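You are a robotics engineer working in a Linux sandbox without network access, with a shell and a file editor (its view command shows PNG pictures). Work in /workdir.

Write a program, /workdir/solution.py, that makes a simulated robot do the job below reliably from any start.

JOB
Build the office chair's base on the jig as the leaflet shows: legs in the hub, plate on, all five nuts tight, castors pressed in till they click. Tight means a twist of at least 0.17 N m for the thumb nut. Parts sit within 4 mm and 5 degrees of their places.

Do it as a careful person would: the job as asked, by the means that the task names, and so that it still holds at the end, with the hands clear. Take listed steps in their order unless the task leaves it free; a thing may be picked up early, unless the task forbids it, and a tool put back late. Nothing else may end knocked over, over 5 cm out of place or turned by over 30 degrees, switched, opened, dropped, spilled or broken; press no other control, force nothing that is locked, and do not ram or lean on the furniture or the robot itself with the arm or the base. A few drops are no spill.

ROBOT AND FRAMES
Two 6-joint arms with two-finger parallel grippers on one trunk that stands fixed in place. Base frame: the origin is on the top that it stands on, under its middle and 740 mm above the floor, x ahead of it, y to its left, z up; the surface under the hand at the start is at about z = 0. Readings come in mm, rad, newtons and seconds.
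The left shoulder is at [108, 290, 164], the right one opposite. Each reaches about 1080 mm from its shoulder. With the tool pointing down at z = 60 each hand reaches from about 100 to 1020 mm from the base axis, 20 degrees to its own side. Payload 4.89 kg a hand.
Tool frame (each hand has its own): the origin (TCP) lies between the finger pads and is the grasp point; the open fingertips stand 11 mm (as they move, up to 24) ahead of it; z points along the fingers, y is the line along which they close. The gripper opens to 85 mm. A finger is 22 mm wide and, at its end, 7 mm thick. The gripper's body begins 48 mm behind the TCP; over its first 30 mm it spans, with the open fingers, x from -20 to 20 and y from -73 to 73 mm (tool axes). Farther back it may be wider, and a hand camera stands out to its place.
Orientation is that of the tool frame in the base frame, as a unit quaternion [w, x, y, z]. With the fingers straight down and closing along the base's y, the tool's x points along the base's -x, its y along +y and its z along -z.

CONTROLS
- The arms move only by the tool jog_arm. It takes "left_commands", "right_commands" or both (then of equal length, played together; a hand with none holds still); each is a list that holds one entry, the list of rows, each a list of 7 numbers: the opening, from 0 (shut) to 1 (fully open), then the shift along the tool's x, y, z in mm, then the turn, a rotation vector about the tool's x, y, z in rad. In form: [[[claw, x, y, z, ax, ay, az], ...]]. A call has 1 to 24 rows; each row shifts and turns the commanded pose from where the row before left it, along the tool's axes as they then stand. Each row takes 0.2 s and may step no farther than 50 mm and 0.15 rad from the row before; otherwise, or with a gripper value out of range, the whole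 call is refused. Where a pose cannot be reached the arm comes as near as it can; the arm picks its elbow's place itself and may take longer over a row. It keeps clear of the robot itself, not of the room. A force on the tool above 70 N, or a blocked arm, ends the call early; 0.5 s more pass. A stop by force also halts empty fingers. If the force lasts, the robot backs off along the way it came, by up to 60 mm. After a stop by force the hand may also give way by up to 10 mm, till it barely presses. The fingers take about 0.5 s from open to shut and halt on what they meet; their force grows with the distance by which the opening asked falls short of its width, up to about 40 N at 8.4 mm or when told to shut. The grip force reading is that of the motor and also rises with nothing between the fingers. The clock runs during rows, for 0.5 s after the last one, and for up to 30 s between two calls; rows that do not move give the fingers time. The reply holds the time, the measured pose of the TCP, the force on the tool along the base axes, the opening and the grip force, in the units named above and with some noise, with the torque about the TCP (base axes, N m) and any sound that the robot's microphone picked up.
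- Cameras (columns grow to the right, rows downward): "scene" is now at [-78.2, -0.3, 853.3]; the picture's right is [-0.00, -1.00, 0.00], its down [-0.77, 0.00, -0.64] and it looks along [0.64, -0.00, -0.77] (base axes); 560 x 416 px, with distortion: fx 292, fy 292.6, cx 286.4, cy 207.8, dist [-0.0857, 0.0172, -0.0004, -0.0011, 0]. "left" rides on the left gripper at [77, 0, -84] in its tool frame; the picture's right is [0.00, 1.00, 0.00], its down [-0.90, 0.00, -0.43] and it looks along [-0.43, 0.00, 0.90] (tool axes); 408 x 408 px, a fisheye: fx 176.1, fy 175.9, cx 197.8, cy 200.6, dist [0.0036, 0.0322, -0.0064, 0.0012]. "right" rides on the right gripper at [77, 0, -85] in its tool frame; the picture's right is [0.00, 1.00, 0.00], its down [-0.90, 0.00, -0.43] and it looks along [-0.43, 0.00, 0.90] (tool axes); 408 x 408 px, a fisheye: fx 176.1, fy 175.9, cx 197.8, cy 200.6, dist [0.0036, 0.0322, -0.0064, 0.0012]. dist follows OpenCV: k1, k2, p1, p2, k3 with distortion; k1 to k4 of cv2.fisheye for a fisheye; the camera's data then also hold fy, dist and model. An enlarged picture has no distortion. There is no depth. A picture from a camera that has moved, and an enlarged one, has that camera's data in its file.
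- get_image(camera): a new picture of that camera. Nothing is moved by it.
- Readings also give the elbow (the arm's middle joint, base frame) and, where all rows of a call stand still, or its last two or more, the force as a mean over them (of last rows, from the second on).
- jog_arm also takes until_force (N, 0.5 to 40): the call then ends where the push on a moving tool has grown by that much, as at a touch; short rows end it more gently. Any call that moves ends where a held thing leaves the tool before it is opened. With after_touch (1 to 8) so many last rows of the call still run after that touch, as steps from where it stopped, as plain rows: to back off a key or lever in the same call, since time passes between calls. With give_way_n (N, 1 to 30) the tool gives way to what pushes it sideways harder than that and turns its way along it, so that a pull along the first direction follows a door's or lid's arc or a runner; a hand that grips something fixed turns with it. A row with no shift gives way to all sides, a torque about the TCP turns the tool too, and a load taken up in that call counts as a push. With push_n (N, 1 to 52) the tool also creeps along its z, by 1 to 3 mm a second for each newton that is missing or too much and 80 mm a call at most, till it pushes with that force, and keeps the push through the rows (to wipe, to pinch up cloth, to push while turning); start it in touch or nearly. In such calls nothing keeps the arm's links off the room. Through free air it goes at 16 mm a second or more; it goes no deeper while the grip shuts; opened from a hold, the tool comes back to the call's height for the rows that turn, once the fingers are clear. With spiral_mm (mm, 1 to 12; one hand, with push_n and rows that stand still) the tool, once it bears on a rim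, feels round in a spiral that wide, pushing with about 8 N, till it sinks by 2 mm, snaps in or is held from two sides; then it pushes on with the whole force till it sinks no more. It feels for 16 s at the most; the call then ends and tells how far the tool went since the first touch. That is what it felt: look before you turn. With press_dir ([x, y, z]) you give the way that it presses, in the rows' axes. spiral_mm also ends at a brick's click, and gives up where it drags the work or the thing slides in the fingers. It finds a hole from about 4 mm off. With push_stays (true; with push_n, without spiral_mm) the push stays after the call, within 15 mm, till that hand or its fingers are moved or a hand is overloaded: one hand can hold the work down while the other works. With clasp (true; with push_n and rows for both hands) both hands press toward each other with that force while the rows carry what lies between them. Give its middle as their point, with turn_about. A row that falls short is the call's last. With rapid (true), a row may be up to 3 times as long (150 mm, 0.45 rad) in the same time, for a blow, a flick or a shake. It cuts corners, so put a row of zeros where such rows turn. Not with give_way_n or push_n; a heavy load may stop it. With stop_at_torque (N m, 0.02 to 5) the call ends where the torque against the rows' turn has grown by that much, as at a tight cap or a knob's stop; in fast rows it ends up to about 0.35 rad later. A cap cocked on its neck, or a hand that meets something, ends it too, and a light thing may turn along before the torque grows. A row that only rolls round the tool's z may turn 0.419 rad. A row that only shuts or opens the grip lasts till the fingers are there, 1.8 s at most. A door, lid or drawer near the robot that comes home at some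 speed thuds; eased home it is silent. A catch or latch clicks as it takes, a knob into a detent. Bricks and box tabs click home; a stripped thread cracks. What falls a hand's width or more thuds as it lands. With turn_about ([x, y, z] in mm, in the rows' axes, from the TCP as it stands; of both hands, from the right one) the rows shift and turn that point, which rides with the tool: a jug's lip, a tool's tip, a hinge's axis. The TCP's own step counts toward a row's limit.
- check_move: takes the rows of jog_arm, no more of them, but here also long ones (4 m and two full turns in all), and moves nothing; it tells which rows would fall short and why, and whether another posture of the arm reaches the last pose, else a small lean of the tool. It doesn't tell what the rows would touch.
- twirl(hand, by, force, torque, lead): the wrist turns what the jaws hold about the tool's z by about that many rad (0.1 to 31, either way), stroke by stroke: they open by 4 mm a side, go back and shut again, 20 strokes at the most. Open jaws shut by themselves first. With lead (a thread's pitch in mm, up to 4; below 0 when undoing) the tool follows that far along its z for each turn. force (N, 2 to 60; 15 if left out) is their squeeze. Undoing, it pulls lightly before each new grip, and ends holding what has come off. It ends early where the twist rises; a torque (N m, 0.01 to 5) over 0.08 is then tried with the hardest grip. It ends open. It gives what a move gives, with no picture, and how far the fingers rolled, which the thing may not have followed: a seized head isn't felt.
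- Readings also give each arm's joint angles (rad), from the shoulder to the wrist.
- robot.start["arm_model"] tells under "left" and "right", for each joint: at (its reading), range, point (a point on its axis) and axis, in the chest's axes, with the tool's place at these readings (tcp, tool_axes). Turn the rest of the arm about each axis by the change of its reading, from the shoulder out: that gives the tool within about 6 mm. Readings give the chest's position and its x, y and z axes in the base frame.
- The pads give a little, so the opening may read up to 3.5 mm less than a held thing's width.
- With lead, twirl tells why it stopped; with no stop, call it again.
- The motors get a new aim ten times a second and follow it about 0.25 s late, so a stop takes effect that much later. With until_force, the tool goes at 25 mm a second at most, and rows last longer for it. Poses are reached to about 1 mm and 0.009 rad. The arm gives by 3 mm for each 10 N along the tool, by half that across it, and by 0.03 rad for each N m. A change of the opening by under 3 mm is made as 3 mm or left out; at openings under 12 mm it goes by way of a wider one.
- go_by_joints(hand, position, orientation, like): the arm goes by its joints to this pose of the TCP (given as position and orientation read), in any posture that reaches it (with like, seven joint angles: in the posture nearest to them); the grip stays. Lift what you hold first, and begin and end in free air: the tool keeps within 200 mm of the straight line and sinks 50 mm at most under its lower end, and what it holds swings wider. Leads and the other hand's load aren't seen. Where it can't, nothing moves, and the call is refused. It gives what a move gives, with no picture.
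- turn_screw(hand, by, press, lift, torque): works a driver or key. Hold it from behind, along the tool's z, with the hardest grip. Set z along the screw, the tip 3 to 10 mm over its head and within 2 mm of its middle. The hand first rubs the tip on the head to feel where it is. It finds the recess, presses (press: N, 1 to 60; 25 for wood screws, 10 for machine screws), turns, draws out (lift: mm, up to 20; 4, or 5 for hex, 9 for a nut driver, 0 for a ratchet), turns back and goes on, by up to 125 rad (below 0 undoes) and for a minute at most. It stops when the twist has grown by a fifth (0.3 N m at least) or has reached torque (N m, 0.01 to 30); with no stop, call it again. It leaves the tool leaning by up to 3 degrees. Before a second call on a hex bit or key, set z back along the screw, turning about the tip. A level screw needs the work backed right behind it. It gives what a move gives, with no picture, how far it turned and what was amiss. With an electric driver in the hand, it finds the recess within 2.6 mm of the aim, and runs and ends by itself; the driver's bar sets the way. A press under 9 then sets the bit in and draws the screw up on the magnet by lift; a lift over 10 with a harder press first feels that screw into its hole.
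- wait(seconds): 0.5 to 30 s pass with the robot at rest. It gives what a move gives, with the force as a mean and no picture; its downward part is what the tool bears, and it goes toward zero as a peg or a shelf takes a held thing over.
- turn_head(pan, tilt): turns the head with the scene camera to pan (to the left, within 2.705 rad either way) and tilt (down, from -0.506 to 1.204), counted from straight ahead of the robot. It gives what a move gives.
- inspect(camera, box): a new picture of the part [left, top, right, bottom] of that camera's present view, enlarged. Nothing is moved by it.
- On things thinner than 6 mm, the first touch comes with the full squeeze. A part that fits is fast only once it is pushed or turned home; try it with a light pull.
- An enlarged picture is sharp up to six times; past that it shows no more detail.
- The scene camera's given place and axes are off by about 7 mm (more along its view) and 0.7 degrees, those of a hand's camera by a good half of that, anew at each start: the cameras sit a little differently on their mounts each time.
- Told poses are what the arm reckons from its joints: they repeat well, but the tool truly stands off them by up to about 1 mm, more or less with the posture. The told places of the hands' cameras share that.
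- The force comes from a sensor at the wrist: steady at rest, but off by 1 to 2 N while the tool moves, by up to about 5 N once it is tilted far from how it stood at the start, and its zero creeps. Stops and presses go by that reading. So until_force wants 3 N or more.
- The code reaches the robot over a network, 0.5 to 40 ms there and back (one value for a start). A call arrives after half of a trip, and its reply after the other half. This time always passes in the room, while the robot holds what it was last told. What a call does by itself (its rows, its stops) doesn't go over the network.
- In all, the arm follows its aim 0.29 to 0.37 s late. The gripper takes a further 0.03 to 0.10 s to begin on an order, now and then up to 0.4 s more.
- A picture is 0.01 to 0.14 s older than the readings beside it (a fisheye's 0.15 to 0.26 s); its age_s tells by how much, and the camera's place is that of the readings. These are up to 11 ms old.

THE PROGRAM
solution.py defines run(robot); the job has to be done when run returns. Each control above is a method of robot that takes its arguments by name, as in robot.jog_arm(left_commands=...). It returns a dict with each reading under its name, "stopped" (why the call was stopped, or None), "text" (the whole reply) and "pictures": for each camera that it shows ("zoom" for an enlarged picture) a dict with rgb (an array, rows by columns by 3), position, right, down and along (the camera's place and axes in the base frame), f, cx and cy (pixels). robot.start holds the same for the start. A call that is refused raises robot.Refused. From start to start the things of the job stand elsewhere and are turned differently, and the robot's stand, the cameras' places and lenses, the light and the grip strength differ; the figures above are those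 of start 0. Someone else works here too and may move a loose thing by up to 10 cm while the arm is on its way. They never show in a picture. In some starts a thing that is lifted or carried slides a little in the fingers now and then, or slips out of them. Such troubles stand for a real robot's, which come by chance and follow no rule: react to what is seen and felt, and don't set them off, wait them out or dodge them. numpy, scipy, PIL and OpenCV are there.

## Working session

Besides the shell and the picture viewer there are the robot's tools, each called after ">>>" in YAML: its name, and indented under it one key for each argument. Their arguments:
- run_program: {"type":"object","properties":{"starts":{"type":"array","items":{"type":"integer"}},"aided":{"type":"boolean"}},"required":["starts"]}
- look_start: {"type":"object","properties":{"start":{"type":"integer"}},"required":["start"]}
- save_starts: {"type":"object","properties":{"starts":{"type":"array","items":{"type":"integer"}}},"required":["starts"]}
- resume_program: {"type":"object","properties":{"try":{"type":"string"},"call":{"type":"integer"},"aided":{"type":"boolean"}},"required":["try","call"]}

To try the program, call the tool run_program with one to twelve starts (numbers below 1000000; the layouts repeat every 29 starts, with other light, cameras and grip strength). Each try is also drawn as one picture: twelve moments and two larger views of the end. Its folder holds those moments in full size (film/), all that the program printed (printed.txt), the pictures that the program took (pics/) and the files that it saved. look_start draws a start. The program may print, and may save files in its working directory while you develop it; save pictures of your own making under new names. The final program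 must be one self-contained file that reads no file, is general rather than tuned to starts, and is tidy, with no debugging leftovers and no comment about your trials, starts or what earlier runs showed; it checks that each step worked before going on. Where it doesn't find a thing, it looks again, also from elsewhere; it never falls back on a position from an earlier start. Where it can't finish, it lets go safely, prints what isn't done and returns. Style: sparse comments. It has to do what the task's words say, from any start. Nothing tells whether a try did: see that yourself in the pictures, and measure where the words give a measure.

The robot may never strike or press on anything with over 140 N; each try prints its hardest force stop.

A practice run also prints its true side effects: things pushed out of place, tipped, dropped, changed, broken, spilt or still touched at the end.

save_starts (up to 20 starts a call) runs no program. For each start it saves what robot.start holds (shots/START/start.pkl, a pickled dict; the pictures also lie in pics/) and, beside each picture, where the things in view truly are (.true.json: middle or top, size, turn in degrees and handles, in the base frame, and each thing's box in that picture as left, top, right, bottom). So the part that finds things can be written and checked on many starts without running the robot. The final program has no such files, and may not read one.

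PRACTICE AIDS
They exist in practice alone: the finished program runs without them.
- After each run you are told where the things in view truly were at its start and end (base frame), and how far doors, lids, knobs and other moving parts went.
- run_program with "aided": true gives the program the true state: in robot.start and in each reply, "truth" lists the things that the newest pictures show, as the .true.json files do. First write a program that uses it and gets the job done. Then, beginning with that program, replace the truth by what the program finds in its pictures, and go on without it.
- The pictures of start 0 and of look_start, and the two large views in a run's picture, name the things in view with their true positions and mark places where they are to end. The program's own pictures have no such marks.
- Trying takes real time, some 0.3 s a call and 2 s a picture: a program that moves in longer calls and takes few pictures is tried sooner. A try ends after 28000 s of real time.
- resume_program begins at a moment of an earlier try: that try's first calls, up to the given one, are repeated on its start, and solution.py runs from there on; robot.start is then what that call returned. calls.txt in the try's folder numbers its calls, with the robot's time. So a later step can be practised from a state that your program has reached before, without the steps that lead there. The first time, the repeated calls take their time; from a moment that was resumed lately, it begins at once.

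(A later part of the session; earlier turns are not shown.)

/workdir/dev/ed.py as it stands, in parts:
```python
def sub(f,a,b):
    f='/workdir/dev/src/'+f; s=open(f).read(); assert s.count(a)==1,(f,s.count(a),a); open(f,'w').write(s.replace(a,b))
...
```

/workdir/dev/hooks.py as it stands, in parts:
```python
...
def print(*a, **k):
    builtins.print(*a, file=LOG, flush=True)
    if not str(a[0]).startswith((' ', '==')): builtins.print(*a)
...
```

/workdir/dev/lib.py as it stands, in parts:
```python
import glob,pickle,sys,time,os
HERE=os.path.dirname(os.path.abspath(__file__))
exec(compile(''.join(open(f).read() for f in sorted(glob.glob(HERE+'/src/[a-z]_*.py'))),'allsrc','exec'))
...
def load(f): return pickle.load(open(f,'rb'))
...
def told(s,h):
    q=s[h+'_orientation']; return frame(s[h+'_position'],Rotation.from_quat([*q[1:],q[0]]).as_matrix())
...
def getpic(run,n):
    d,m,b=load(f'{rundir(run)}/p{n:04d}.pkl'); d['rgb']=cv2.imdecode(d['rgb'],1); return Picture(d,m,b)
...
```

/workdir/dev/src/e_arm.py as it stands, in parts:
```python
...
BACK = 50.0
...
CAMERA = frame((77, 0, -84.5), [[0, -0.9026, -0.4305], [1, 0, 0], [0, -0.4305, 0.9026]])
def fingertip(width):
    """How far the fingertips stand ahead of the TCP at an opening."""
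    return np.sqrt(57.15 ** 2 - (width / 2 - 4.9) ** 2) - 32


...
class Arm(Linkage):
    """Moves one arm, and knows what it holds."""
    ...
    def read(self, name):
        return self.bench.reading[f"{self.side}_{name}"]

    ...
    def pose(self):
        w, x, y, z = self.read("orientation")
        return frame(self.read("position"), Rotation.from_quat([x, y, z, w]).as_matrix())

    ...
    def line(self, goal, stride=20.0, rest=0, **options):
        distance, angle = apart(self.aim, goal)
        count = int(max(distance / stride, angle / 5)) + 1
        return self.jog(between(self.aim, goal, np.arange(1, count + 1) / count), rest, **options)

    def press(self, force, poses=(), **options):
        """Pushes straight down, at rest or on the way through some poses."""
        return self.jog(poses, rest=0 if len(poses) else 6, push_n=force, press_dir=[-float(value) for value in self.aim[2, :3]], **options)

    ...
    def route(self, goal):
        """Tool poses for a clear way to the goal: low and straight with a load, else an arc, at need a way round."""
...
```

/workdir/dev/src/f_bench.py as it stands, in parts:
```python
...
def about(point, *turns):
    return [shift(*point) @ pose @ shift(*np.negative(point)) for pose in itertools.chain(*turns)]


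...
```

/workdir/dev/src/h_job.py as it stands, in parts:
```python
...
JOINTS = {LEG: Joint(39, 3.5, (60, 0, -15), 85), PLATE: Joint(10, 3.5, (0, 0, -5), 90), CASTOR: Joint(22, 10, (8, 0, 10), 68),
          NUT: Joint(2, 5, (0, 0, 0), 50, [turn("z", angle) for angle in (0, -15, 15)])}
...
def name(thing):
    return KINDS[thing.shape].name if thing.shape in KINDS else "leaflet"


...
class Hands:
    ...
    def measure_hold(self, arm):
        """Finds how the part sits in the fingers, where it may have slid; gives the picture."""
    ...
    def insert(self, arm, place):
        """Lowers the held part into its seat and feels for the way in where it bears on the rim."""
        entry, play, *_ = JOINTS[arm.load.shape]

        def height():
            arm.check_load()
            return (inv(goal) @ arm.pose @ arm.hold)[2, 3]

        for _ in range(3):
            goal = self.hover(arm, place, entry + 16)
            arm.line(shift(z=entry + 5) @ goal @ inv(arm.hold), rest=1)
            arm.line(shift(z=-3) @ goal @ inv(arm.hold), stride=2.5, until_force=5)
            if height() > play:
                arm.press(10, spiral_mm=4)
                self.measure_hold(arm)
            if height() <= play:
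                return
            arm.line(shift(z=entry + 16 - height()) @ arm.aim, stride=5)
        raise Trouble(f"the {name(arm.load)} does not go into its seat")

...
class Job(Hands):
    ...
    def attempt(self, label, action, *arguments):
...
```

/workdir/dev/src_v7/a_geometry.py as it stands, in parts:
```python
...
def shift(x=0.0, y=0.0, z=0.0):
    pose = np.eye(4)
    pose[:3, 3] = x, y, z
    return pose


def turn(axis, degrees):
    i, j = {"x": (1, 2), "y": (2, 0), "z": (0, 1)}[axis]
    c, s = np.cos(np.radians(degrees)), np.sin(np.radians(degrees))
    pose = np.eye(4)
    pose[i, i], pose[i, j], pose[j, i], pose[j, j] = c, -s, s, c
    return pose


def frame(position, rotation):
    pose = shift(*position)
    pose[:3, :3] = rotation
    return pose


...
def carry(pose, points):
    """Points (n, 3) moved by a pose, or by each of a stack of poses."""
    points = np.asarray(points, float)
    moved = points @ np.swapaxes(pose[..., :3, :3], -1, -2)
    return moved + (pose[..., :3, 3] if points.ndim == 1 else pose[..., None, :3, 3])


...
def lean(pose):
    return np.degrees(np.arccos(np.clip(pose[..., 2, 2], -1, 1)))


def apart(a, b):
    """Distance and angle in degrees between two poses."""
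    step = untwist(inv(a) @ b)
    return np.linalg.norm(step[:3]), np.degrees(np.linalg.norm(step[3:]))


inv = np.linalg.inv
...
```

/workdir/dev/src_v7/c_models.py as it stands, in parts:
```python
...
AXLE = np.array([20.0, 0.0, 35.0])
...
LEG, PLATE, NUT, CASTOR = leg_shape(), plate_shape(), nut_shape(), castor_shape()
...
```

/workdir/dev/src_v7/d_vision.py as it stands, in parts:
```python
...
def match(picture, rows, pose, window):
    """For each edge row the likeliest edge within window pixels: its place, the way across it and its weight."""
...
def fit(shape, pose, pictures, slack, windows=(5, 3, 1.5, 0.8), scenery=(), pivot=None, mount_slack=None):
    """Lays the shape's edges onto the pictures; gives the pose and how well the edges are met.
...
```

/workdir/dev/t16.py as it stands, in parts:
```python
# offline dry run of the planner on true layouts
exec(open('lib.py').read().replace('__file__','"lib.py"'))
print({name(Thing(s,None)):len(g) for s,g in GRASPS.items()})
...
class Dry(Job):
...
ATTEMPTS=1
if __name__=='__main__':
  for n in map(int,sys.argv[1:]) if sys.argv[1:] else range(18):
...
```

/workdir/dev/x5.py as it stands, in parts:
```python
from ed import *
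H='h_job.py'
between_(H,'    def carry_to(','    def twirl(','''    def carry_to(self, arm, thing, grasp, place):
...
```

```bash
cd /workdir/dev; sed -n 318,349p ../runs/045_start7/log.txt | cut -c1-330; echo; sed -n 455,515p ../runs/045_start6/log.txt | cut -c1-260
```

```text
  take #414 left leaflet at [425.1  -0.9 131.6] 
    grip #419 w=2.9 F=[1.2, 0.2, 2.2] T=[-0.09, 0.23, 0.02]
   -> width 2.9
    find_leaflet leaflet [427, 430] [-1.1 -0.6  0.  -0.1 -0.2  0. ] 0.78 44 [ 521.  -127.4    0.3] ypr [-3.4 -0.2 -0.1]
    find_leaflet leaflet [427, 430] [-1.1 -0.6  0.  -0.1 -0.2  0. ] 0.78 44 [ 521.  -127.4    0.3] ypr [-3.4 -0.2 -0.1]
    study castor [433, 435] [ 0.4 -0.  -1.   0.7  0.2 -0.2] 0.85 162 | est-true [ 1.1 -0.6  0.8] yaw -164.0 tilt 90
    recognise castor [433, 435] -> [666.5 194.6  24.9] ypr [-164.1    0.1   90.2] 0.84 154 | est-true [ 1.1 -0.6  0.8] yaw -164.0 tilt 90 8.1s
  take #435 left castor at [642.1 207.4  24.8] cost 10.0 w 53.5 g [ 9.7 29.4 45.3] ypr [ 67.8  20.7 130.9] to seat [1019.2   -3.9   82.7] ypr [0.2 0.  0. ]
    glance castor [437] [ 0.   0.2 -0.1  0.   0.   0. ] 0.82 81 | est-true [ 1.1 -0.4  0.7] yaw -164.0 tilt 90
    grip #439 w=53.3 F=[0.1, -2.2, -0.1] T=[0.11, 0.03, -0.12]
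   -> width 53.3
  swivel #439 
   -> False F [0.1, -2.2, -0.1] T [0.11, 0.03, -0.12]
  insert #440 
    fitted castor [444] [ 2.8  0.   1.8  0.1 -0.4  0.7] 0.89 56 | est-true [-0.7 -0.7  1.5] yaw 0.0 tilt 0
    hover leg [444] [-0.7 -1.2  0.   0.  -0.  -0. ] 0.21 -21 | est-true [1.3 0.6 1.9] yaw -1.0 tilt 0
    #446 t=1593.3 jog_arm {'until_force': 5} p=[1026.4, 26.1, 148.9] F=[0.6, 0.1, 2.1] w=53.3 g=48.7 ['stopped in row 5 (left hand): TOUCH']
    #447 t=1603.2 jog_arm {'push_n': 10, 'spiral_mm': 4} p=[1027.0, 22.7, 136.2] F=[0.3, -0.2, 2.0] w=53.3 g=49.2 ['the left tool went since the first touch: [0.6, -3.6, -12.6]', 'stopped in row 6 (left hand): it sank and bears again, or is held from two sides']
    fitted castor [448] [-0.8 -1.1  1.1 -2.7  0.2 -2.1] 0.81 47 | est-true [ 0.8 -0.4  1.7] yaw -6.0 tilt 4
    fitted castor [451] [-0.3  0.3  0.2 -0.5  0.5 -0.4] 0.82 61 | est-true [-0.1 -0.7  1.2] yaw -1.0 tilt 2
    hover leg [451] [-0.9 -0.7 -0.   0.  -0.  -0.1] 0.22 -18 | est-true [1.1 2.1 1.8] yaw -1.0 tilt 0
    #453 t=1609.3 jog_arm {'until_force': 5} p=[1026.1, 25.3, 149.2] F=[0.3, 0.1, 2.1] w=53.3 g=49.3 ['stopped in row 5 (left hand): TOUCH']
    #454 t=1614.9 jog_arm {'push_n': 10, 'spiral_mm': 4} p=[1023.9, 23.3, 137.9] F=[-0.7, -0.3, 1.7] w=53.3 g=48.6 ['the left tool went since the first touch: [-2.3, -2.2, -11.1]', 'stopped in row 6 (left hand): it sank and bears again, or is held from two sides']
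    fitted castor [455] [-0.8 -1.1  1.  -2.4  0.4 -1.6] 0.80 50 | est-true [-0.5 -0.5  1.4] yaw -3.0 tilt 4
    fitted castor [458] [-0.2  0.1 -0.2 -0.2  0.1 -0.4] 0.81 60 | est-true [-0.7 -0.4  1.7] yaw -1.0 tilt 2
    hover leg [458] [ 0.  -0.7 -0.   0.  -0.  -0.1] 0.22 -18 | est-true [2.  1.2 1.8] yaw -1.0 tilt 0
    #460 t=1621.0 jog_arm {'until_force': 5} p=[1026.1, 24.9, 149.9] F=[0.4, 0.2, 1.5] w=53.3 g=48.3 ['stopped in row 5 (left hand): TOUCH']
    #461 t=1627.8 jog_arm {'push_n': 10, 'spiral_mm': 4} p=[1023.8, 23.1, 137.0] F=[-0.3, 0.4, -0.3] w=53.3 g=48.3 ['the left tool went since the first touch: [-2.2, -1.9, -12.7]', 'stopped in row 6 (left hand): it sank and bears again, or is held from two sides']
    fitted castor [462] [ 0.  -0.9  0.3 -1.6  0.2 -1.1] 0.79 55 | est-true [ 0.  -0.9  1.3] yaw -3.0 tilt 3
castor 1: the castor does not go into its seat
  lay_down #463 
    #467 t=1645.0 jog_arm {'until_force': 4} p=[853.3, 509.2, 52.6] F=[0.1, -1.6, 0.5] w=53.3 g=48.8 ['stopped in row 13 (left hand): TOUCH']

   -> width 53.1
  swivel #611 
   -> False F [-0.1, 2.9, 2.8] T [-0.44, -0.24, 0.17]
  insert #612 
    fitted castor [615] [ 0.8 -0.6 -0.3  0.3  0.1  0.1] 0.79 56 | est-true [ 0.2 -0.1  1.3] yaw 72.0 tilt 0
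    hover leg [615] [ 0.1 -1.4  0.  -0.   0.   0. ] 0.87 40 | est-true [ 0.5 -0.9  1.9] yaw 72.0 tilt 0
    #617 t=1979.0 jog_arm {'until_force': 5} p=[844.0, 261.2, 124.9] F=[0.8, -0.6, -0.1] w=53.1 g=37.9 ['stopped in row 12 (left hand): TOUCH']
   -> depth [-1.4  0.2  2.9 -0.1  0.2  0.2]
    glance castor [620] [-0.5 -0.1 -0.2  0.6 -0.5 -0.5] 0.92 88 | est-true [-0.2 -0.2  1.4] yaw 72.0 tilt 0
  take #620 left castor at [848.8 253.8 104.4] cost 0.0 w 48.0 g [12.   0.  42.9] ypr [180.   0. 180.] to table [842.6 234.8  85.4] ypr [72.  0.  0.]
    glance castor [623] [ 0.9 -0.2  0.1  0.   0.1 -0.2] 0.81 60 | est-true [ 0.7 -0.3  1.5] yaw 72.0 tilt 0
    grip #625 w=48.1 F=[1.1, 0.4, 1.7] T=[-0.02, 0.17, -0.02]
   -> width 48.1
  press_home #625 
    weigh #626 p=[846.9, 245.4, 128.1] F=[1.4, 0.3, 1.9]
    #627 t=1997.0 jog_arm {'push_n': 16} p=[847.3, 245.6, 127.8] F=[-0.9, 1.3, 15.8] w=48.1 g=37.9 []
    #628 t=1998.9 jog_arm {'push_n': 20} p=[847.5, 245.5, 127.6] F=[-2.3, 1.1, 21.4] w=48.1 g=38.0 []
    #629 t=2000.8 jog_arm {'push_n': 24} p=[847.7, 245.7, 127.8] F=[-2.8, 1.3, 23.5] w=48.1 g=37.9 []
    #630 t=2002.6 jog_arm {'push_n': 28} p=[847.7, 245.7, 126.7] F=[-3.8, 1.9, 28.1] w=48.1 g=37.7 ['heard: snap']
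    #631 t=2004.5 jog_arm {'push_n': 2} p=[847.5, 245.9, 127.0] F=[1.6, 0.9, 1.7] w=48.1 g=37.7 []
== castor 4 call 633 t=2007.6 real 2050 missing [0, 0, 0, 0]
    study castor [636, 638] [-0.1  0.2 -0.4  0.4  0.1  0.3] 0.83 155 | est-true [ 0.9 -0.4  1.5] yaw 0.0 tilt 90
    recognise castor [636, 638] -> [799.8 453.6  25.4] ypr [-0.  -0.5 90.3] 0.82 151 | est-true [ 0.9 -0.4  1.5] yaw 0.0 tilt 90 6.6s
  take #638 left castor at [819.9 434.6  25.5] cost 6.0 w 57 g [20.  7. 33.] ypr [  90.   60. -180.] to seat [ 560.7 -153.4   82.7] ypr [-24.   0.   0.]
    glance castor [640] [ 0.5 -0.2  0.   0.1  0.2  0. ] 0.85 70 | est-true [ 1.3 -0.6  1.5] yaw 0.0 tilt 90
    grip #642 w=57.1 F=[0.5, 2.0, 1.0] T=[-0.23, 0.07, 0.04]
   -> width 57.1
  swivel #642 
   -> False F [0.5, 2.0, 1.0] T [-0.23, 0.07, 0.04]
  insert #643 
    fitted castor [647] [ 1.   0.9  0.5 -0.3 -1.6 -0.3] 0.59 22 | est-true [-0.4  2.1 -0.6] yaw -24.0 tilt 10
    fitted castor [647] [ 1.3  1.  -0.6 -1.6  0.5  1.9] 0.60 24 | est-true [ 0.2  2.8 -1.6] yaw -24.0 tilt 10
    fitted castor [647] [-0.9 -1.7  0.6 -2.3  1.2 -0.3] 0.54 11 | est-true [-2.7 -1.6  8.3] yaw -24.0 tilt 10
    fitted castor [647] [ 0.9  2.3  0.1  0.1  0.1 -0.8] 0.51 6 | est-true [-2.8 -1.9  9.1] yaw -24.0 tilt 10
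    fitted castor [647] [-0.2 -0.4  0.7 -0.9  0.4 -0.4] 0.51 11 | est-true [ -7.7 -13.2  -2.6] yaw -24.0 tilt 10
    hover leg [647] [ 1.   1.  -0.   0.   0.  -0.1] 0.94 26 | est-true [1.1 0.3 1.8] yaw -144.0 tilt 0
    #649 t=2048.7 jog_arm {'until_force': 5} p=[581.6, -155.4, 138.6] F=[1.2, 1.0, 2.9] w=56.3 g=35.6 ['stopped in row 5 (left hand): TOUCH']
    #650 t=2056.0 jog_arm {'push_n': 10, 'spiral_mm': 4} p=[579.9, -152.2, 129.4] F=[0.9, 1.3, 0.5] w=56.3 g=35.5 ['the left tool went since the first touch: [-1.9, 3.0, -9.2]', 'stopped in row 6 (left hand): it sank and bears again, or is held from two sides'
    fitted castor [651] [ 0.1 -0.3  0.3 -0.5 -0.7 -0.5] 0.59 22 | est-true [-0.5  2.5  0.1] yaw -24.0 tilt 6
    fitted castor [651] [ 2.8  4.2 -0.7 -1.3  0.1  1.9] 0.52 -1 | est-true [-0.3  1.5 -1.3] yaw -24.0 tilt 6
    fitted castor [651] [ 2.   3.  -1.2  3.5 -0.1  1.3] 0.57 12 | est-true [-1.4 -1.6  6.3] yaw -24.0 tilt 6
    fitted castor [651] [-1.1 -3.  -0.1 -1.1 -0.2  0.1] 0.62 29 | est-true [ 0.2  4.2 -1.2] yaw -24.0 tilt 6
    fitted castor [651] [-1.  -1.8 -1.5  6.4  2.2  0.9] 0.57 12 | est-true [-1.9 -0.9  6.7] yaw -24.0 tilt 6
    fitted castor [655] [-0.3 -0.2 -0.2 -0.   0.9  0.2] 0.23 -38 | est-true [-1.5  0.1 12.2] yaw -25.0 tilt 7
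    fitted castor [655] [ 1.9  3.   0.2 -1.9  0.8  2.5] 0.64 25 | est-true [ 0.3  3.8 -1.9] yaw -25.0 tilt 7
    fitted castor [655] [-0.4 -0.6  0.4 -1.2 -0.7 -1.1] 0.53 16 | est-true [ -6.8 -10.6  -5.2] yaw -25.0 tilt 7
    fitted castor [655] [-0.5 -1.2 -0.8  1.   0.6  0.2] 0.71 41 | est-true [-1.6  0.5  2.3] yaw -25.0 tilt 7
    fitted castor [655] [ 0.2  1.4  0.2  3.   0.9 -0.8] 0.47 3 | est-true [-3.1 -2.8  8.8] yaw -25.0 tilt 7
    fitted castor [657] [ 0.2  0.  -0.1  0.1  0.1 -0. ] 0.74 47 | est-true [-0.8  0.3  1.7] yaw -26.0 tilt 8
    hover leg [657] [ 2.3 -1.1 -0.  -0.  -0.   0.2] 0.95 26 | est-true [ 1.4 -0.7  1.8] yaw -143.0 tilt 0
    #659 t=2070.9 jog_arm {'until_force': 5} p=[582.8, -158.6, 151.5] F=[0.8, 0.0, 2.2] w=56.8 g=35.6 ['stopped in row 4 (left hand): TOUCH']
    #660 t=2088.1 jog_arm {'push_n': 10, 'spiral_mm': 4} p=[582.9, -158.4, 151.3] F=[-1.6, 1.7, 9.4] w=56.3 g=33.7 ['the left tool went since the first touch: [0.0, 0.2, -0.1]']
    fitted castor [661] [-0.1  0.4 -0.8 -0.4 -0.1  0.4] 0.69 38 | est-true [-2.   1.7  0.7] yaw -24.0 tilt 9
    fitted castor [664] [ 0.   0.2  0.3  0.3 -0.9 -0.6] 0.71 42 | est-true [-1.3  1.8  0.7] yaw -26.0 tilt 10
    hover leg [664] [ 2.4 -1.2 -0.   0.  -0.   0.2] 0.78 15 | est-true [1.6 0.1 1.8] yaw -143.0 tilt 0
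    #666 t=2093.5 jog_arm {'until_force': 5} p=[583.3, -159.9, 151.3] F=[0.9, 0.3, 2.0] w=56.3 g=34.5 ['stopped in row 3 (left hand): TOUCH']
    #667 t=2110.7 jog_arm {'push_n': 10, 'spiral_mm': 4} p=[583.4, -160.4, 151.1] F=[3.0, 1.5, 7.6] w=56.0 g=32.5 ['the left tool went since the first touch: [-0.1, -0.4, -0.1]']
    fitted castor [668] [-0.4 -0.2 -0.7 -0.6  1.1  0.2] 0.68 37 | est-true [-1.9  2.1 -1. ] yaw -25.0 tilt 12
castor 4: the castor does not go into its seat
  lay_down #669 
    #673 t=2126.0 jog_arm {'until_force': 4} p=[644.2, 459.1, 30.4] F=[0.5, 2.3, 1.2] w=56.0 g=32.5 ['stopped in row 13 (left hand): TOUCH']
```

```bash
cd /workdir/dev; cat > t50.py <<'EOF'
exec(open('lib.py').read().replace('__file__','"lib.py"'))
import re
def cases():
    for f in sorted(glob.glob('../runs/04[05]_*/log.txt')):
        run=(int(f.split('/')[-2][:3]),int(f.split('start')[1].split('/')[0])); g=None; seen=set()
        for l in open(f):
            m=re.match(r'  take #\d+ (\w+) (.*?) at .*? w (\S+) g \[(.*?)\] ypr \[(.*?)\]',l)
            if m: g=(float(m[3]),frame(list(map(float,m[4].split())),Rotation.from_euler('ZYX',list(map(float,m[5].split())),degrees=True).as_matrix())) if m[2]=='castor' else None
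            elif l.startswith('  take'): g=None
            m=re.match(r'    fitted castor \[(\d+)\] \[.*?\] (\S+) (\S+) \| est-true \[(.*?)\] yaw (\S+) tilt (\S+)',l)
            if m and g and int(m[1]) not in seen:
                seen.add(int(m[1])); yield run,int(m[1]),g,float(m[2]),float(m[6])
if __name__=='__main__':
  for run,n,(w,g),share,tilt in cases():
    p=getpic(run,n); tool=p.told@inv(CAMERA); hold=inv(g); pads=tool@shift(z=fingertip(w)-12)
    if w==48: continue
    out=[fit(CASTOR,tool@hold@tw,[p],(1.5,.8,1.5,1,.9,1.5),(3,1.5,.8),pivot=pads) for tw in about(AXLE,(turn('y',a) for a in (0,-6,6,-12,12,-18,18)))]
    b=int(np.argmax([o.evidence for o in out]))
    print(run,n,w,'true',tilt,'base',f'{lean(out[0].pose):.0f} {out[0].share:.2f}','best',b,f'{lean(out[b].pose):.0f} {out[b].share:.2f}',[int(o.evidence) for o in out],'<<<' if b else '')
EOF
python3 t50.py
```

```text
(40, 0) 434 57.0 true 1.0 base 1 0.84 best 0 1 0.84 [75, 46, 52, 47, 49, 41, 54] 
(40, 0) 438 57.0 true 0.0 base 1 0.76 best 0 1 0.76 [59, 52, 46, 48, 53, 43, 52] 
(40, 0) 472 57.0 true 0.0 base 0 0.92 best 0 0 0.92 [74, 51, 61, 55, 52, 48, 55] 
(40, 0) 521 53.5 true 1.0 base 1 0.81 best 0 1 0.81 [59, 47, 43, 42, 43, 43, 44] 
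(40, 0) 525 53.5 true 1.0 base 1 0.84 best 0 1 0.84 [64, 52, 52, 47, 47, 47, 47] 
(40, 0) 557 57.0 true 0.0 base 0 0.77 best 0 0 0.77 [61, 52, 48, 43, 57, 41, 51] 
(40, 0) 600 57.0 true 90.0 base 90 0.76 best 5 90 0.74 [55, 55, 54, 53, 56, 56, 51] <<<
(40, 0) 618 57.0 true 1.0 base 1 0.88 best 0 1 0.88 [66, 51, 47, 48, 51, 46, 54] 
(40, 0) 622 57.0 true 1.0 base 1 0.82 best 0 1 0.82 [58, 54, 43, 46, 50, 49, 48] 
(40, 1) 369 53.5 true 90.0 base 90 0.76 best 0 90 0.76 [56, 52, 53, 46, 41, 51, 39] 
(40, 1) 421 57.0 true 0.0 base 1 0.80 best 0 1 0.80 [57, 27, 29, 17, 16, 9, 29] 
(40, 1) 456 57.0 true 1.0 base 1 0.92 best 0 1 0.92 [72, 51, 52, 45, 50, 44, 50] 
(40, 1) 460 57.0 true 1.0 base 2 0.86 best 0 2 0.86 [62, 53, 53, 53, 50, 52, 55] 
(40, 1) 504 57.0 true 0.0 base 0 0.83 best 4 12 0.83 [77, 74, 72, 64, 78, 61, 69] <<<
(40, 1) 549 53.5 true 0.0 base 0 0.78 best 0 0 0.78 [62, 43, 47, 36, 38, 46, 28] 
(40, 1) 553 53.5 true 31.0 base 5 0.36 best 0 5 0.36 [-18, -19, -19, -24, -22, -22, -23] 
(40, 1) 576 53.5 true 90.0 base 90 0.72 best 0 90 0.72 [54, 30, 33, 31, 28, 23, 15] 
(40, 1) 598 57.0 true 1.0 base 1 0.70 best 2 5 0.73 [47, 47, 52, 43, 51, 38, 34] <<<
(40, 1) 602 57.0 true 1.0 base 0 0.82 best 0 0 0.82 [70, 51, 57, 39, 55, 45, 39] 
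(40, 1) 633 53.5 true 90.0 base 90 0.60 best 0 90 0.60 [19, 6, 9, 1, 2, 6, -1] 
(40, 1) 651 57.0 true 0.0 base 0 0.92 best 0 0 0.92 [71, 53, 55, 50, 54, 43, 56] 
(40, 13) 590 57.0 true 0.0 base 1 0.81 best 0 1 0.81 [71, 69, 55, 61, 65, 55, 62] 
(40, 13) 660 57.0 true 0.0 base 1 0.82 best 0 1 0.82 [70, 54, 61, 50, 66, 53, 59] 
(40, 13) 703 57.0 true 90.0 base 90 0.88 best 0 90 0.88 [68, 58, 50, 54, 57, 46, 51] 
(40, 13) 721 57.0 true 0.0 base 0 0.89 best 0 0 0.89 [75, 57, 60, 62, 61, 59, 56] 
(40, 13) 754 53.5 true 90.0 base 90 0.87 best 0 90 0.87 [81, 56, 60, 58, 54, 50, 53] 
(40, 13) 771 57.0 true 0.0 base 1 0.77 best 0 1 0.77 [43, 38, 42, 35, 35, 26, 35] 
(40, 13) 818 57.0 true 89.0 base 91 0.57 best 0 91 0.57 [19, 10, 16, 0, 9, -4, 11] 
(40, 13) 835 57.0 true 1.0 base 1 0.81 best 0 1 0.81 [62, 53, 56, 48, 50, 51, 48] 
(40, 14) 411 57.0 true 1.0 base 0 0.80 best 0 0 0.80 [54, 20, 32, 29, 30, 18, 25] 
(40, 14) 415 57.0 true 0.0 base 1 0.68 best 0 1 0.68 [35, 27, 28, 26, 27, 30, 29] 
(40, 14) 457 57.0 true 0.0 base 1 0.86 best 0 1 0.86 [64, 46, 49, 44, 47, 42, 44] 
(40, 14) 505 57.0 true 1.0 base 1 0.89 best 0 1 0.89 [72, 59, 58, 61, 59, 57, 56] 
(40, 14) 537 53.5 true 1.0 base 0 0.75 best 0 0 0.75 [56, 40, 41, 22, 38, 43, 37] 
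(40, 14) 583 57.0 true 5.0 base 2 0.62 best 1 6 0.67 [28, 37, 35, 26, 31, 27, 27] <<<
(40, 14) 587 57.0 true 0.0 base 4 0.67 best 1 2 0.68 [39, 41, 35, 30, 34, 34, 33] <<<
(40, 16) 113 53.5 true 90.0 base 90 0.76 best 0 90 0.76 [63, 46, 40, 41, 39, 38, 36] 
(40, 16) 427 53.5 true 1.0 base 1 0.90 best 0 1 0.90 [65, 26, 38, 44, 45, 32, 46] 
(40, 16) 496 57.0 true 1.0 base 1 0.87 best 0 1 0.87 [70, 59, 61, 62, 63, 54, 62] 
(40, 16) 531 57.0 true 1.0 base 0 0.78 best 0 0 0.78 [63, 59, 49, 44, 59, 40, 51] 
(40, 16) 575 57.0 true 90.0 base 90 0.89 best 0 90 0.89 [79, 54, 58, 50, 54, 47, 51] 
(40, 16) 593 57.0 true 1.0 base 1 0.86 best 0 1 0.86 [69, 55, 59, 59, 62, 55, 55] 
(40, 3) 416 53.5 true 0.0 base 1 0.87 best 0 1 0.87 [60, 38, 39, 39, 43, 41, 37] 
(40, 3) 472 57.0 true 0.0 base 0 0.89 best 0 0 0.89 [68, 59, 53, 54, 54, 50, 50] 
(40, 3) 520 53.5 true 0.0 base 1 0.80 best 0 1 0.80 [60, 42, 41, 47, 46, 43, 39] 
(40, 3) 632 53.5 true 2.0 base 2 0.75 best 1 4 0.74 [57, 59, 42, 46, 31, 36, 24] <<<
(40, 33) 416 57.0 true 5.0 base 2 0.82 best 1 5 0.87 [51, 63, 49, 52, 44, 49, 53] <<<
(40, 33) 420 57.0 true 0.0 base 2 0.87 best 1 2 0.91 [57, 66, 40, 57, 51, 50, 52] <<<
(40, 33) 489 57.0 true 89.0 base 89 0.72 best 1 89 0.75 [51, 58, 54, 48, 51, 51, 50] <<<
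(40, 33) 508 53.5 true 1.0 base 1 0.89 best 0 1 0.89 [85, 71, 65, 53, 47, 53, 55] 
(40, 33) 556 53.5 true 90.0 base 90 0.71 best 0 90 0.71 [50, 36, 41, 33, 28, 28, 30] 
(40, 33) 573 57.0 true 6.0 base 3 0.77 best 0 3 0.77 [39, 26, 21, 26, 26, 19, 21] 
(40, 33) 575 57.0 true 0.0 base 4 0.74 best 0 4 0.74 [36, 23, 29, 33, 29, 24, 23] 
(40, 33) 604 57.0 true 90.0 base 90 0.85 best 0 90 0.85 [76, 57, 53, 44, 52, 44, 43] 
(40, 33) 621 57.0 true 1.0 base 1 0.83 best 0 1 0.83 [49, 48, 41, 33, 46, 42, 38] 
(40, 33) 625 57.0 true 0.0 base 1 0.85 best 1 4 0.87 [52, 55, 44, 47, 52, 41, 42] <<<
(40, 33) 669 53.5 true 92.0 base 92 0.87 best 0 92 0.87 [79, 72, 28, 38, 45, 17, 49] 
(40, 33) 686 57.0 true 0.0 base 0 0.90 best 0 0 0.90 [70, 56, 56, 62, 54, 54, 55] 
(40, 34) 404 53.5 true 0.0 base 0 0.89 best 0 0 0.89 [63, 40, 51, 45, 50, 45, 46] 
(40, 34) 461 57.0 true 0.0 base 0 0.89 best 0 0 0.89 [67, 50, 51, 45, 51, 50, 47] 
(40, 34) 465 57.0 true 0.0 base 0 0.82 best 0 0 0.82 [56, 44, 46, 38, 52, 44, 49] 
(40, 34) 511 53.5 true 1.0 base 1 0.82 best 0 1 0.82 [51, 35, 35, 35, 41, 27, 36] 
(40, 34) 544 57.0 true 4.0 base 1 0.21 best 1 6 0.25 [-51, -42, -51, -46, -52, -45, -48] <<<
(40, 36) 99 53.5 true 90.0 base 89 0.81 best 0 89 0.81 [71, 40, 49, 32, 52, 23, 49] 
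(40, 36) 618 53.5 true 0.0 base 1 0.84 best 0 1 0.84 [54, 47, 41, 39, 42, 37, 38] 
(40, 36) 653 53.5 true 1.0 base 0 0.90 best 0 0 0.90 [83, 64, 54, 49, 42, 51, 58] 
(40, 36) 699 57.0 true 0.0 base 0 0.88 best 0 0 0.88 [70, 57, 56, 57, 55, 56, 54] 
(40, 36) 732 57.0 true 0.0 base 1 0.83 best 0 1 0.83 [58, 52, 47, 47, 44, 49, 50] 
(40, 36) 779 57.0 true 1.0 base 1 0.71 best 0 1 0.71 [43, 24, 24, 26, 30, 14, 25] 
(40, 41) 436 57.0 true 1.0 base 1 0.80 best 0 1 0.80 [63, 40, 37, 30, 30, 22, 30] 
(40, 41) 484 57.0 true 90.0 base 90 0.81 best 1 90 0.83 [70, 75, 72, 74, 67, 74, 67] <<<
(40, 41) 504 57.0 true 0.0 base 0 0.87 best 0 0 0.87 [66, 49, 51, 51, 47, 45, 47] 
(40, 41) 552 53.5 true 1.0 base 1 0.91 best 0 1 0.91 [62, 54, 43, 50, 44, 45, 46] 
(40, 41) 596 53.5 true 1.0 base 1 0.81 best 2 6 0.84 [46, 40, 51, 42, 43, 40, 45] <<<
(40, 41) 600 53.5 true 0.0 base 1 0.78 best 2 6 0.85 [40, 43, 50, 42, 40, 37, 38] <<<
(40, 41) 647 53.5 true 0.0 base 2 0.77 best 2 6 0.78 [59, 47, 63, 56, 54, 47, 38] <<<
(40, 41) 651 53.5 true 0.0 base 2 0.77 best 2 6 0.80 [58, 61, 65, 55, 55, 49, 44] <<<
(40, 46) 393 53.5 true 1.0 base 1 0.80 best 2 5 0.82 [52, 31, 56, 21, 24, 35, -2] <<<
(40, 46) 444 53.5 true 0.0 base 1 0.85 best 0 1 0.85 [54, 28, 36, 29, 20, 28, 39] 
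(40, 46) 477 57.0 true 1.0 base 0 0.78 best 0 0 0.78 [65, 33, 29, 33, 26, 37, 32] 
(40, 46) 523 53.5 true 0.0 base 1 0.85 best 0 1 0.85 [67, 45, 60, 50, 47, 45, 50] 
(40, 6) 102 53.5 true 90.0 base 90 0.71 best 0 90 0.71 [53, 14, 23, 17, 22, 13, 18] 
(40, 6) 518 53.5 true 1.0 base 1 0.89 best 0 1 0.89 [63, 47, 51, 47, 54, 42, 50] 
(40, 6) 588 53.5 true 3.0 base 2 0.31 best 6 18 0.41 [-23, -28, -23, -28, -23, -26, -9] <<<
(40, 6) 611 57.0 true 5.0 base 0 0.85 best 1 5 0.91 [61, 70, 58, 48, 55, 53, 57] <<<
(40, 6) 615 57.0 true 0.0 base 4 0.81 best 1 1 0.82 [55, 58, 54, 56, 51, 54, 54] <<<
(40, 6) 671 53.5 true 0.0 base 1 0.79 best 0 1 0.79 [55, 35, 41, 40, 37, 33, 34] 
(40, 6) 706 57.0 true 1.0 base 1 0.77 best 0 1 0.77 [58, 56, 43, 42, 52, 40, 45] 
(40, 6) 750 53.5 true 0.0 base 1 0.73 best 2 6 0.78 [58, 51, 68, 58, 56, 42, 50] <<<
(45, 12) 102 53.5 true 90.0 base 90 0.82 best 0 90 0.82 [77, 48, 58, 41, 29, 36, 19] 
(45, 12) 414 57.0 true 1.0 base 1 0.76 best 0 1 0.76 [51, 31, 22, 24, 28, 25, 26] 
(45, 12) 461 57.0 true 0.0 base 0 0.86 best 0 0 0.86 [64, 54, 58, 53, 58, 51, 59] 
(45, 12) 513 53.5 true 0.0 base 1 0.94 best 0 1 0.94 [93, 72, 73, 61, 67, 65, 73] 
(45, 12) 542 53.5 true 0.0 base 1 0.72 best 2 6 0.77 [51, 61, 64, 62, 51, 47, 55] <<<
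(45, 12) 588 53.5 true 1.0 base 1 0.88 best 0 1 0.88 [91, 74, 74, 67, 53, 57, 70] 
(45, 13) 517 57.0 true 3.0 base 1 0.83 best 1 5 0.84 [57, 59, 52, 49, 46, 54, 47] <<<
(45, 13) 521 57.0 true 1.0 base 2 0.87 best 0 2 0.87 [65, 56, 47, 55, 48, 50, 49] 
(45, 13) 566 57.0 true 0.0 base 1 0.73 best 0 1 0.73 [53, 45, 49, 37, 52, 43, 41] 
(45, 13) 609 53.5 true 90.0 base 90 0.70 best 0 90 0.70 [50, 29, 27, 19, 19, 18, 13] 
(45, 13) 625 57.0 true 0.0 base 1 0.89 best 0 1 0.89 [77, 57, 62, 58, 59, 62, 60] 
(45, 13) 657 57.0 true 90.0 base 90 0.87 best 0 90 0.87 [66, 46, 53, 46, 57, 46, 52] 
(45, 13) 696 53.5 true 0.0 base 1 0.64 best 0 1 0.64 [25, 22, 18, 20, 22, 11, 13] 
(45, 13) 700 53.5 true 1.0 base 1 0.59 best 2 5 0.68 [19, 13, 31, 17, 17, 3, 18] <<<
(45, 13) 728 57.0 true 89.0 base 90 0.49 best 1 91 0.58 [5, 21, 6, 6, 3, 6, 2] <<<
(45, 13) 744 57.0 true 0.0 base 1 0.85 best 0 1 0.85 [68, 51, 55, 50, 56, 53, 50] 
(45, 17) 420 53.5 true 1.0 base 1 0.78 best 2 4 0.78 [50, 35, 51, 20, 21, 20, 21] <<<
(45, 17) 452 53.5 true 1.0 base 1 0.85 best 0 1 0.85 [50, 37, 43, 18, 36, 18, 40] 
(45, 17) 487 57.0 true 0.0 base 0 0.72 best 0 0 0.72 [54, 20, 24, 30, 24, 23, 30] 
(45, 17) 534 53.5 true 1.0 base 0 0.79 best 0 0 0.79 [58, 46, 47, 43, 43, 35, 48] 
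(45, 17) 578 57.0 true 90.0 base 90 0.75 best 0 90 0.75 [58, 57, 54, 53, 56, 44, 54] 
(45, 17) 596 57.0 true 1.0 base 1 0.89 best 0 1 0.89 [72, 63, 58, 58, 56, 61, 53] 
(45, 29) 509 57.0 true 5.0 base 2 0.55 best 1 5 0.77 [11, 48, 16, -27, 18, -34, -5] <<<
(45, 29) 513 57.0 true 0.0 base 4 0.62 best 1 1 0.68 [24, 33, 25, 16, 26, 28, 24] <<<
(45, 29) 562 53.5 true 0.0 base 1 0.80 best 0 1 0.80 [57, 43, 45, 42, 41, 40, 40] 
(45, 29) 566 53.5 true 1.0 base 1 0.78 best 0 1 0.78 [53, 43, 47, 45, 45, 47, 35] 
(45, 29) 594 57.0 true 0.0 base 0 0.76 best 0 0 0.76 [58, 49, 47, 44, 55, 40, 46] 
(45, 29) 598 57.0 true 1.0 base 1 0.79 best 0 1 0.79 [65, 58, 55, 49, 62, 51, 51] 
(45, 29) 640 57.0 true 90.0 base 90 0.88 best 1 90 0.90 [70, 72, 71, 69, 69, 65, 67] <<<
(45, 29) 657 57.0 true 0.0 base 1 0.80 best 0 1 0.80 [66, 62, 55, 54, 60, 56, 59] 
(45, 31) 409 57.0 true 6.0 base 2 0.79 best 3 12 0.82 [61, 68, 58, 69, 64, 64, 57] <<<
(45, 31) 413 57.0 true 4.0 base 1 0.81 best 1 6 0.82 [66, 69, 58, 66, 66, 49, 54] <<<
(45, 31) 416 57.0 true 3.0 base 0 0.82 best 1 5 0.83 [70, 71, 58, 67, 67, 51, 60] <<<
(45, 31) 420 57.0 true 0.0 base 3 0.80 best 1 2 0.83 [65, 72, 60, 66, 66, 52, 59] <<<
(45, 31) 449 53.5 true 0.0 base 0 0.76 best 0 0 0.76 [60, 41, 46, 42, 35, 41, 38] 
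(45, 31) 453 53.5 true 25.0 base 1 0.31 best 1 7 0.34 [-31, -22, -31, -23, -29, -28, -28] <<<
(45, 31) 456 53.5 true 0.0 base 24 0.24 best 6 28 0.31 [-43, -35, -35, -31, -35, -41, -30] <<<
(45, 31) 499 57.0 true 0.0 base 0 0.76 best 0 0 0.76 [59, 47, 49, 44, 56, 50, 44] 
(45, 31) 548 53.5 true 0.0 base 1 0.70 best 1 4 0.72 [48, 51, 44, 35, 41, 34, 35] <<<
(45, 31) 552 53.5 true 0.0 base 1 0.73 best 0 1 0.73 [56, 55, 44, 42, 51, 45, 44] 
(45, 31) 595 53.5 true 0.0 base 1 0.85 best 0 1 0.85 [85, 66, 63, 52, 54, 58, 47] 
(45, 34) 384 53.5 true 0.0 base 1 0.88 best 0 1 0.88 [62, 39, 41, 42, 48, 36, 46] 
(45, 34) 415 53.5 true 0.0 base 1 0.91 best 0 1 0.91 [85, 71, 47, 62, 56, 57, 52] 
(45, 34) 419 53.5 true 1.0 base 0 0.85 best 0 0 0.85 [74, 68, 54, 55, 58, 51, 55] 
(45, 34) 463 53.5 true 0.0 base 0 0.83 best 0 0 0.83 [54, 25, 35, 46, 40, 40, 38] 
(45, 34) 504 53.5 true 1.0 base 1 0.72 best 0 1 0.72 [51, 49, 45, 36, 47, 35, 43] 
(45, 34) 548 53.5 true 0.0 base 2 0.75 best 1 4 0.77 [58, 61, 52, 46, 57, 42, 45] <<<
(45, 4) 399 53.5 true 0.0 base 0 0.89 best 0 0 0.89 [62, 33, 42, 41, 42, 40, 39] 
(45, 4) 428 57.0 true 0.0 base 0 0.88 best 0 0 0.88 [67, 52, 48, 53, 52, 49, 46] 
(45, 4) 477 53.5 true 90.0 base 90 0.74 best 0 90 0.74 [53, 43, 42, 40, 29, 33, 28] 
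(45, 4) 494 57.0 true 1.0 base 1 0.87 best 0 1 0.87 [69, 56, 56, 51, 57, 55, 50] 
(45, 4) 523 57.0 true 90.0 base 90 0.74 best 1 90 0.75 [55, 59, 54, 51, 53, 58, 49] <<<
(45, 4) 540 57.0 true 0.0 base 1 0.84 best 0 1 0.84 [59, 41, 42, 46, 40, 44, 41] 
(45, 4) 584 57.0 true 90.0 base 90 0.87 best 0 90 0.87 [79, 59, 60, 45, 52, 50, 52] 
(45, 4) 601 57.0 true 0.0 base 0 0.86 best 0 0 0.86 [67, 53, 54, 55, 50, 49, 49] 
(45, 40) 456 57.0 true 0.0 base 0 0.90 best 0 0 0.90 [69, 56, 53, 54, 51, 55, 55] 
(45, 40) 506 57.0 true 0.0 base 0 0.93 best 0 0 0.93 [79, 64, 65, 64, 63, 59, 61] 
(45, 40) 538 57.0 true 1.0 base 0 0.85 best 0 0 0.85 [61, 49, 45, 48, 55, 45, 48] 
(45, 40) 594 57.0 true 90.0 base 90 0.77 best 0 90 0.77 [63, 35, 38, 30, 34, 27, 41] 
(45, 40) 611 57.0 true 0.0 base 0 0.92 best 0 0 0.92 [77, 64, 66, 66, 63, 65, 60] 
(45, 44) 97 53.5 true 90.0 base 90 0.76 best 0 90 0.76 [64, 59, 53, 48, 56, 48, 44] 
(45, 44) 464 57.0 true 8.0 base 0 0.80 best 1 7 0.87 [55, 64, 53, 53, 49, 55, 50] <<<
(45, 44) 468 57.0 true 10.0 base 1 0.71 best 0 1 0.71 [37, 30, 25, 33, 31, 32, 27] 
(45, 44) 471 57.0 true 16.0 base 18 0.61 best 1 20 0.71 [19, 34, 11, 28, 25, 25, 25] <<<
(45, 44) 475 57.0 true 17.0 base 17 0.69 best 1 19 0.75 [32, 42, 39, 32, 34, 33, 30] <<<
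(45, 44) 478 57.0 true 13.0 base 11 0.71 best 1 14 0.83 [36, 54, 37, 42, 35, 35, 31] <<<
(45, 44) 482 57.0 true 12.0 base 11 0.73 best 1 13 0.78 [41, 47, 40, 39, 36, 35, 33] <<<
(45, 44) 507 57.0 true 12.0 base 0 0.38 best 4 13 0.40 [-11, -16, -16, -14, -9, -13, -14] <<<
(45, 44) 509 57.0 true 2.0 base 11 0.39 best 0 11 0.39 [-10, -14, -15, -14, -13, -13, -18] 
(45, 44) 544 57.0 true 1.0 base 1 0.91 best 0 1 0.91 [70, 59, 55, 55, 53, 54, 55] 
(45, 44) 592 57.0 true 0.0 base 1 0.83 best 0 1 0.83 [72, 71, 59, 60, 68, 51, 60] 
(45, 44) 632 53.5 true 1.0 base 0 0.81 best 0 0 0.81 [59, 45, 46, 47, 53, 44, 53] 
(45, 6) 106 53.5 true 90.0 base 90 0.69 best 0 90 0.69 [49, 19, 26, 16, 18, 12, 15] 
(45, 6) 498 53.5 true 0.0 base 1 0.86 best 0 1 0.86 [57, 44, 41, 33, 43, 40, 39] 
(45, 6) 500 53.5 true 6.0 base 6 0.89 best 0 6 0.89 [60, 42, 43, 41, 48, 31, 43] 
(45, 6) 502 53.5 true 2.0 base 2 0.84 best 0 2 0.84 [53, 41, 35, 32, 38, 31, 42] 
(45, 6) 506 53.5 true 2.0 base 1 0.85 best 0 1 0.85 [55, 48, 53, 47, 50, 47, 48] 
(45, 6) 552 57.0 true 90.0 base 90 0.76 best 2 90 0.77 [60, 61, 62, 54, 59, 61, 60] <<<
(45, 6) 571 57.0 true 0.0 base 1 0.90 best 0 1 0.90 [68, 56, 50, 57, 52, 51, 48] 
(45, 6) 615 53.5 true 0.0 base 0 0.78 best 0 0 0.78 [53, 36, 36, 42, 39, 40, 37] 
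(45, 6) 647 57.0 true 10.0 base 1 0.63 best 1 5 0.69 [29, 37, 28, 34, 22, 22, 27] <<<
(45, 6) 651 57.0 true 6.0 base 2 0.63 best 1 2 0.72 [28, 42, 23, 39, 29, 32, 24] <<<
(45, 6) 655 57.0 true 7.0 base 3 0.18 best 4 14 0.25 [-46, -38, -35, -41, -31, -45, -43] <<<
(45, 6) 657 57.0 true 8.0 base 4 0.20 best 6 21 0.23 [-41, -40, -39, -43, -42, -39, -38] <<<
(45, 6) 661 57.0 true 9.0 base 3 0.27 best 0 3 0.27 [-30, -33, -34, -42, -44, -37, -38] 
(45, 6) 664 57.0 true 10.0 base 4 0.20 best 1 5 0.24 [-43, -35, -44, -45, -45, -46, -38] <<<
(45, 6) 668 57.0 true 12.0 base 5 0.26 best 1 5 0.26 [-31, -31, -38, -32, -35, -42, -35] <<<
(45, 6) 692 57.0 true 2.0 base 1 0.88 best 0 1 0.88 [65, 55, 52, 56, 50, 53, 54] 
(45, 6) 740 53.5 true 2.0 base 2 0.72 best 2 6 0.76 [49, 43, 60, 54, 52, 36, 45] <<<
(45, 7) 444 53.5 true 0.0 base 0 0.90 best 0 0 0.90 [64, 55, 46, 46, 50, 48, 42] 
(45, 7) 448 53.5 true 4.0 base 1 0.74 best 0 1 0.74 [35, 26, 31, 20, 21, 26, 17] 
(45, 7) 451 53.5 true 2.0 base 1 0.76 best 0 1 0.76 [38, 28, 30, 29, 22, 28, 19] 
(45, 7) 455 53.5 true 4.0 base 1 0.54 best 2 5 0.57 [2, -11, 7, 0, -4, -12, -4] <<<
(45, 7) 458 53.5 true 2.0 base 4 0.60 best 0 4 0.60 [9, -3, 9, -2, 9, -2, 7] 
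(45, 7) 462 53.5 true 3.0 base 4 0.47 best 2 7 0.50 [-4, -9, 0, -8, -9, -13, -20] <<<
(45, 7) 489 57.0 true 90.0 base 90 0.74 best 0 90 0.74 [57, 23, 31, 20, 31, 20, 20] 
(45, 7) 507 53.5 true 1.0 base 0 0.83 best 0 0 0.83 [59, 43, 42, 15, 18, 28, -11] 
(45, 7) 511 53.5 true 3.0 base 2 0.76 best 0 2 0.76 [37, 0, 29, 2, 0, 6, -13] 
(45, 7) 538 57.0 true 0.0 base 1 0.91 best 0 1 0.91 [70, 52, 49, 52, 48, 49, 53] 
(45, 7) 542 57.0 true 0.0 base 1 0.77 best 0 1 0.77 [46, 38, 35, 37, 41, 39, 38] 
(45, 7) 590 57.0 true 0.0 base 0 0.90 best 0 0 0.90 [75, 62, 66, 64, 60, 58, 56] 
(45, 7) 620 57.0 true 3.0 base 1 0.85 best 0 1 0.85 [50, 49, 38, 38, 45, 33, 36] 
(45, 7) 664 53.5 true 90.0 base 90 0.76 best 0 90 0.76 [58, 40, 44, 43, 40, 47, 34] 
(45, 7) 683 57.0 true 0.0 base 0 0.91 best 0 0 0.91 [75, 65, 61, 69, 58, 60, 58] 
(45, 9) 87 53.5 true 90.0 base 90 0.85 best 0 90 0.85 [72, 65, 40, 68, 47, 50, 51] 
(45, 9) 104 53.5 true 90.0 base 91 0.79 best 1 91 0.80 [70, 72, 63, 59, 63, 54, 53] <<<
(45, 9) 442 53.5 true 1.0 base 1 0.77 best 0 1 0.77 [63, 44, 52, 42, 51, 51, 44] 
(45, 9) 472 57.0 true 1.0 base 1 0.88 best 0 1 0.88 [68, 56, 56, 54, 57, 54, 50] 
(45, 9) 518 57.0 true 0.0 base 0 0.87 best 0 0 0.87 [70, 66, 60, 60, 56, 58, 54] 
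(45, 9) 553 53.5 true 0.0 base 0 0.79 best 0 0 0.79 [64, 52, 53, 38, 56, 51, 45] 
(45, 9) 585 57.0 true 90.0 base 90 0.76 best 0 90 0.76 [61, 32, 40, 24, 33, 22, 21] 
(45, 9) 603 57.0 true 1.0 base 0 0.90 best 0 0 0.90 [68, 53, 55, 48, 52, 55, 59] 
```

```bash
cd /workdir/dev; cat > /tmp/p2.py <<'EOF'
from ed import *
sub('h_job.py','''            if height() > play:
                arm.press(10, spiral_mm=4)
                self.measure_hold(arm)
''','''            rim = height()
            if rim > play:
                arm.press(10, spiral_mm=4)
                if play / 2 < height() < rim - 4:
                    arm.line(shift(z=-3 - height()) @ arm.aim, stride=2.5, until_force=4)
                self.measure_hold(arm)
''')
EOF
PYTHONPATH=. python3 /tmp/p2.py
cat > t51.py <<'EOF'
# routes of a loaded arm in the dry run: height and reach over the table's edge
exec(open('t16.py').read().split("if __name__")[0])
STAT=[]
class Dry2(Dry):
    def check(s,arm,place,h):
        b=s.bench; arm.aim=shift(z=BACK)@arm.load.pose@inv(arm.hold); arm.claw=0.; b.reading[arm.side+'_gripper_width']=arm.grasp.width
        goal=shift(z=h)@place.pose@inv(arm.hold); t0=time.time()
        try: P=np.array([arm.aim,*arm.route(goal)])
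        except Trouble as e: print('NOWAY',name(arm.load)); return
        C=carry(P@arm.hold,arm.load.shape.centre); L=carry(inv(b.jig.pose),C)
        steps=np.array([apart(a,c) for a,c in zip(P,P[1:])])
        STAT.append((C[:,2].max()-max(C[0,2],C[-1,2]),C[:,2].max(),L[:,0].max(),abs(L[:,1]).max(),len(P),*steps.max(0),time.time()-t0))
    def set_down(s,arm,place): s.check(arm,place,30); Dry.set_down(s,arm,place)
    def insert(s,arm,place): s.check(arm,place,JOINTS[arm.load.shape].entry+16); Dry.insert(s,arm,place)
    def start_thread(s,arm,place): s.check(arm,place,18); Dry.start_thread(s,arm,place)
if os.environ.get('OLD'):
    src=open('src_v7/e_arm.py').read(); g=dict(globals()); exec(src,g); Arm.route=g['Arm'].route
for n in map(int,sys.argv[1:]):
    j=Dry2(n)
    for st in j.steps:
        if not j.attempt(*st): break
print('rise, top, x, |y|, rows, step, angle, s'); print(np.percentile(STAT,[50,75,90,97,100],axis=0),len(STAT))
EOF
(OLD=1 python3 t51.py 0 3 6 15 9 > /tmp/o1.txt 2>&1 &) ; python3 t51.py 0 3 6 15 9; sleep 20; cat /tmp/o1.txt
```

```text
{'leg': 90, 'clamp plate': 180, 'thumb nut': 240, 'castor': 366, 'leaflet': 54}
NOWAY thumb nut
NOWAY thumb nut
NOWAY castor
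rise, top, x, |y|, rows, step, angle, s
[[ 26.73 136.96  53.18 401.02  32.    26.15   6.65   0.05]
 [ 44.77 163.8  142.8  444.22  35.    28.29   7.12   0.11]
 [ 59.34 181.54 204.03 503.79  44.    30.31   7.25   0.84]
 [371.95 493.24 275.18 529.79  63.65  31.05   7.26   4.96]
 [800.48 899.28 358.55 854.41 105.    31.51   7.4    7.21]] 86
{'leg': 90, 'clamp plate': 180, 'thumb nut': 240, 'castor': 366, 'leaflet': 54}
NOWAY thumb nut
NOWAY thumb nut
NOWAY castor
rise, top, x, |y|, rows, step, angle, s
[[ 52.51 159.57  53.91 400.91  27.5   28.69   6.84   0.04]
 [ 58.44 185.1  143.18 447.25  32.    30.26   7.25   0.13]
 [141.1  280.8  203.3  507.5   43.    30.82   7.28   0.63]
 [371.95 493.24 276.8  545.85  63.65  31.17   7.34   5.13]
 [800.48 899.28 358.55 854.41 105.    31.51   7.4    7.07]] 86
```

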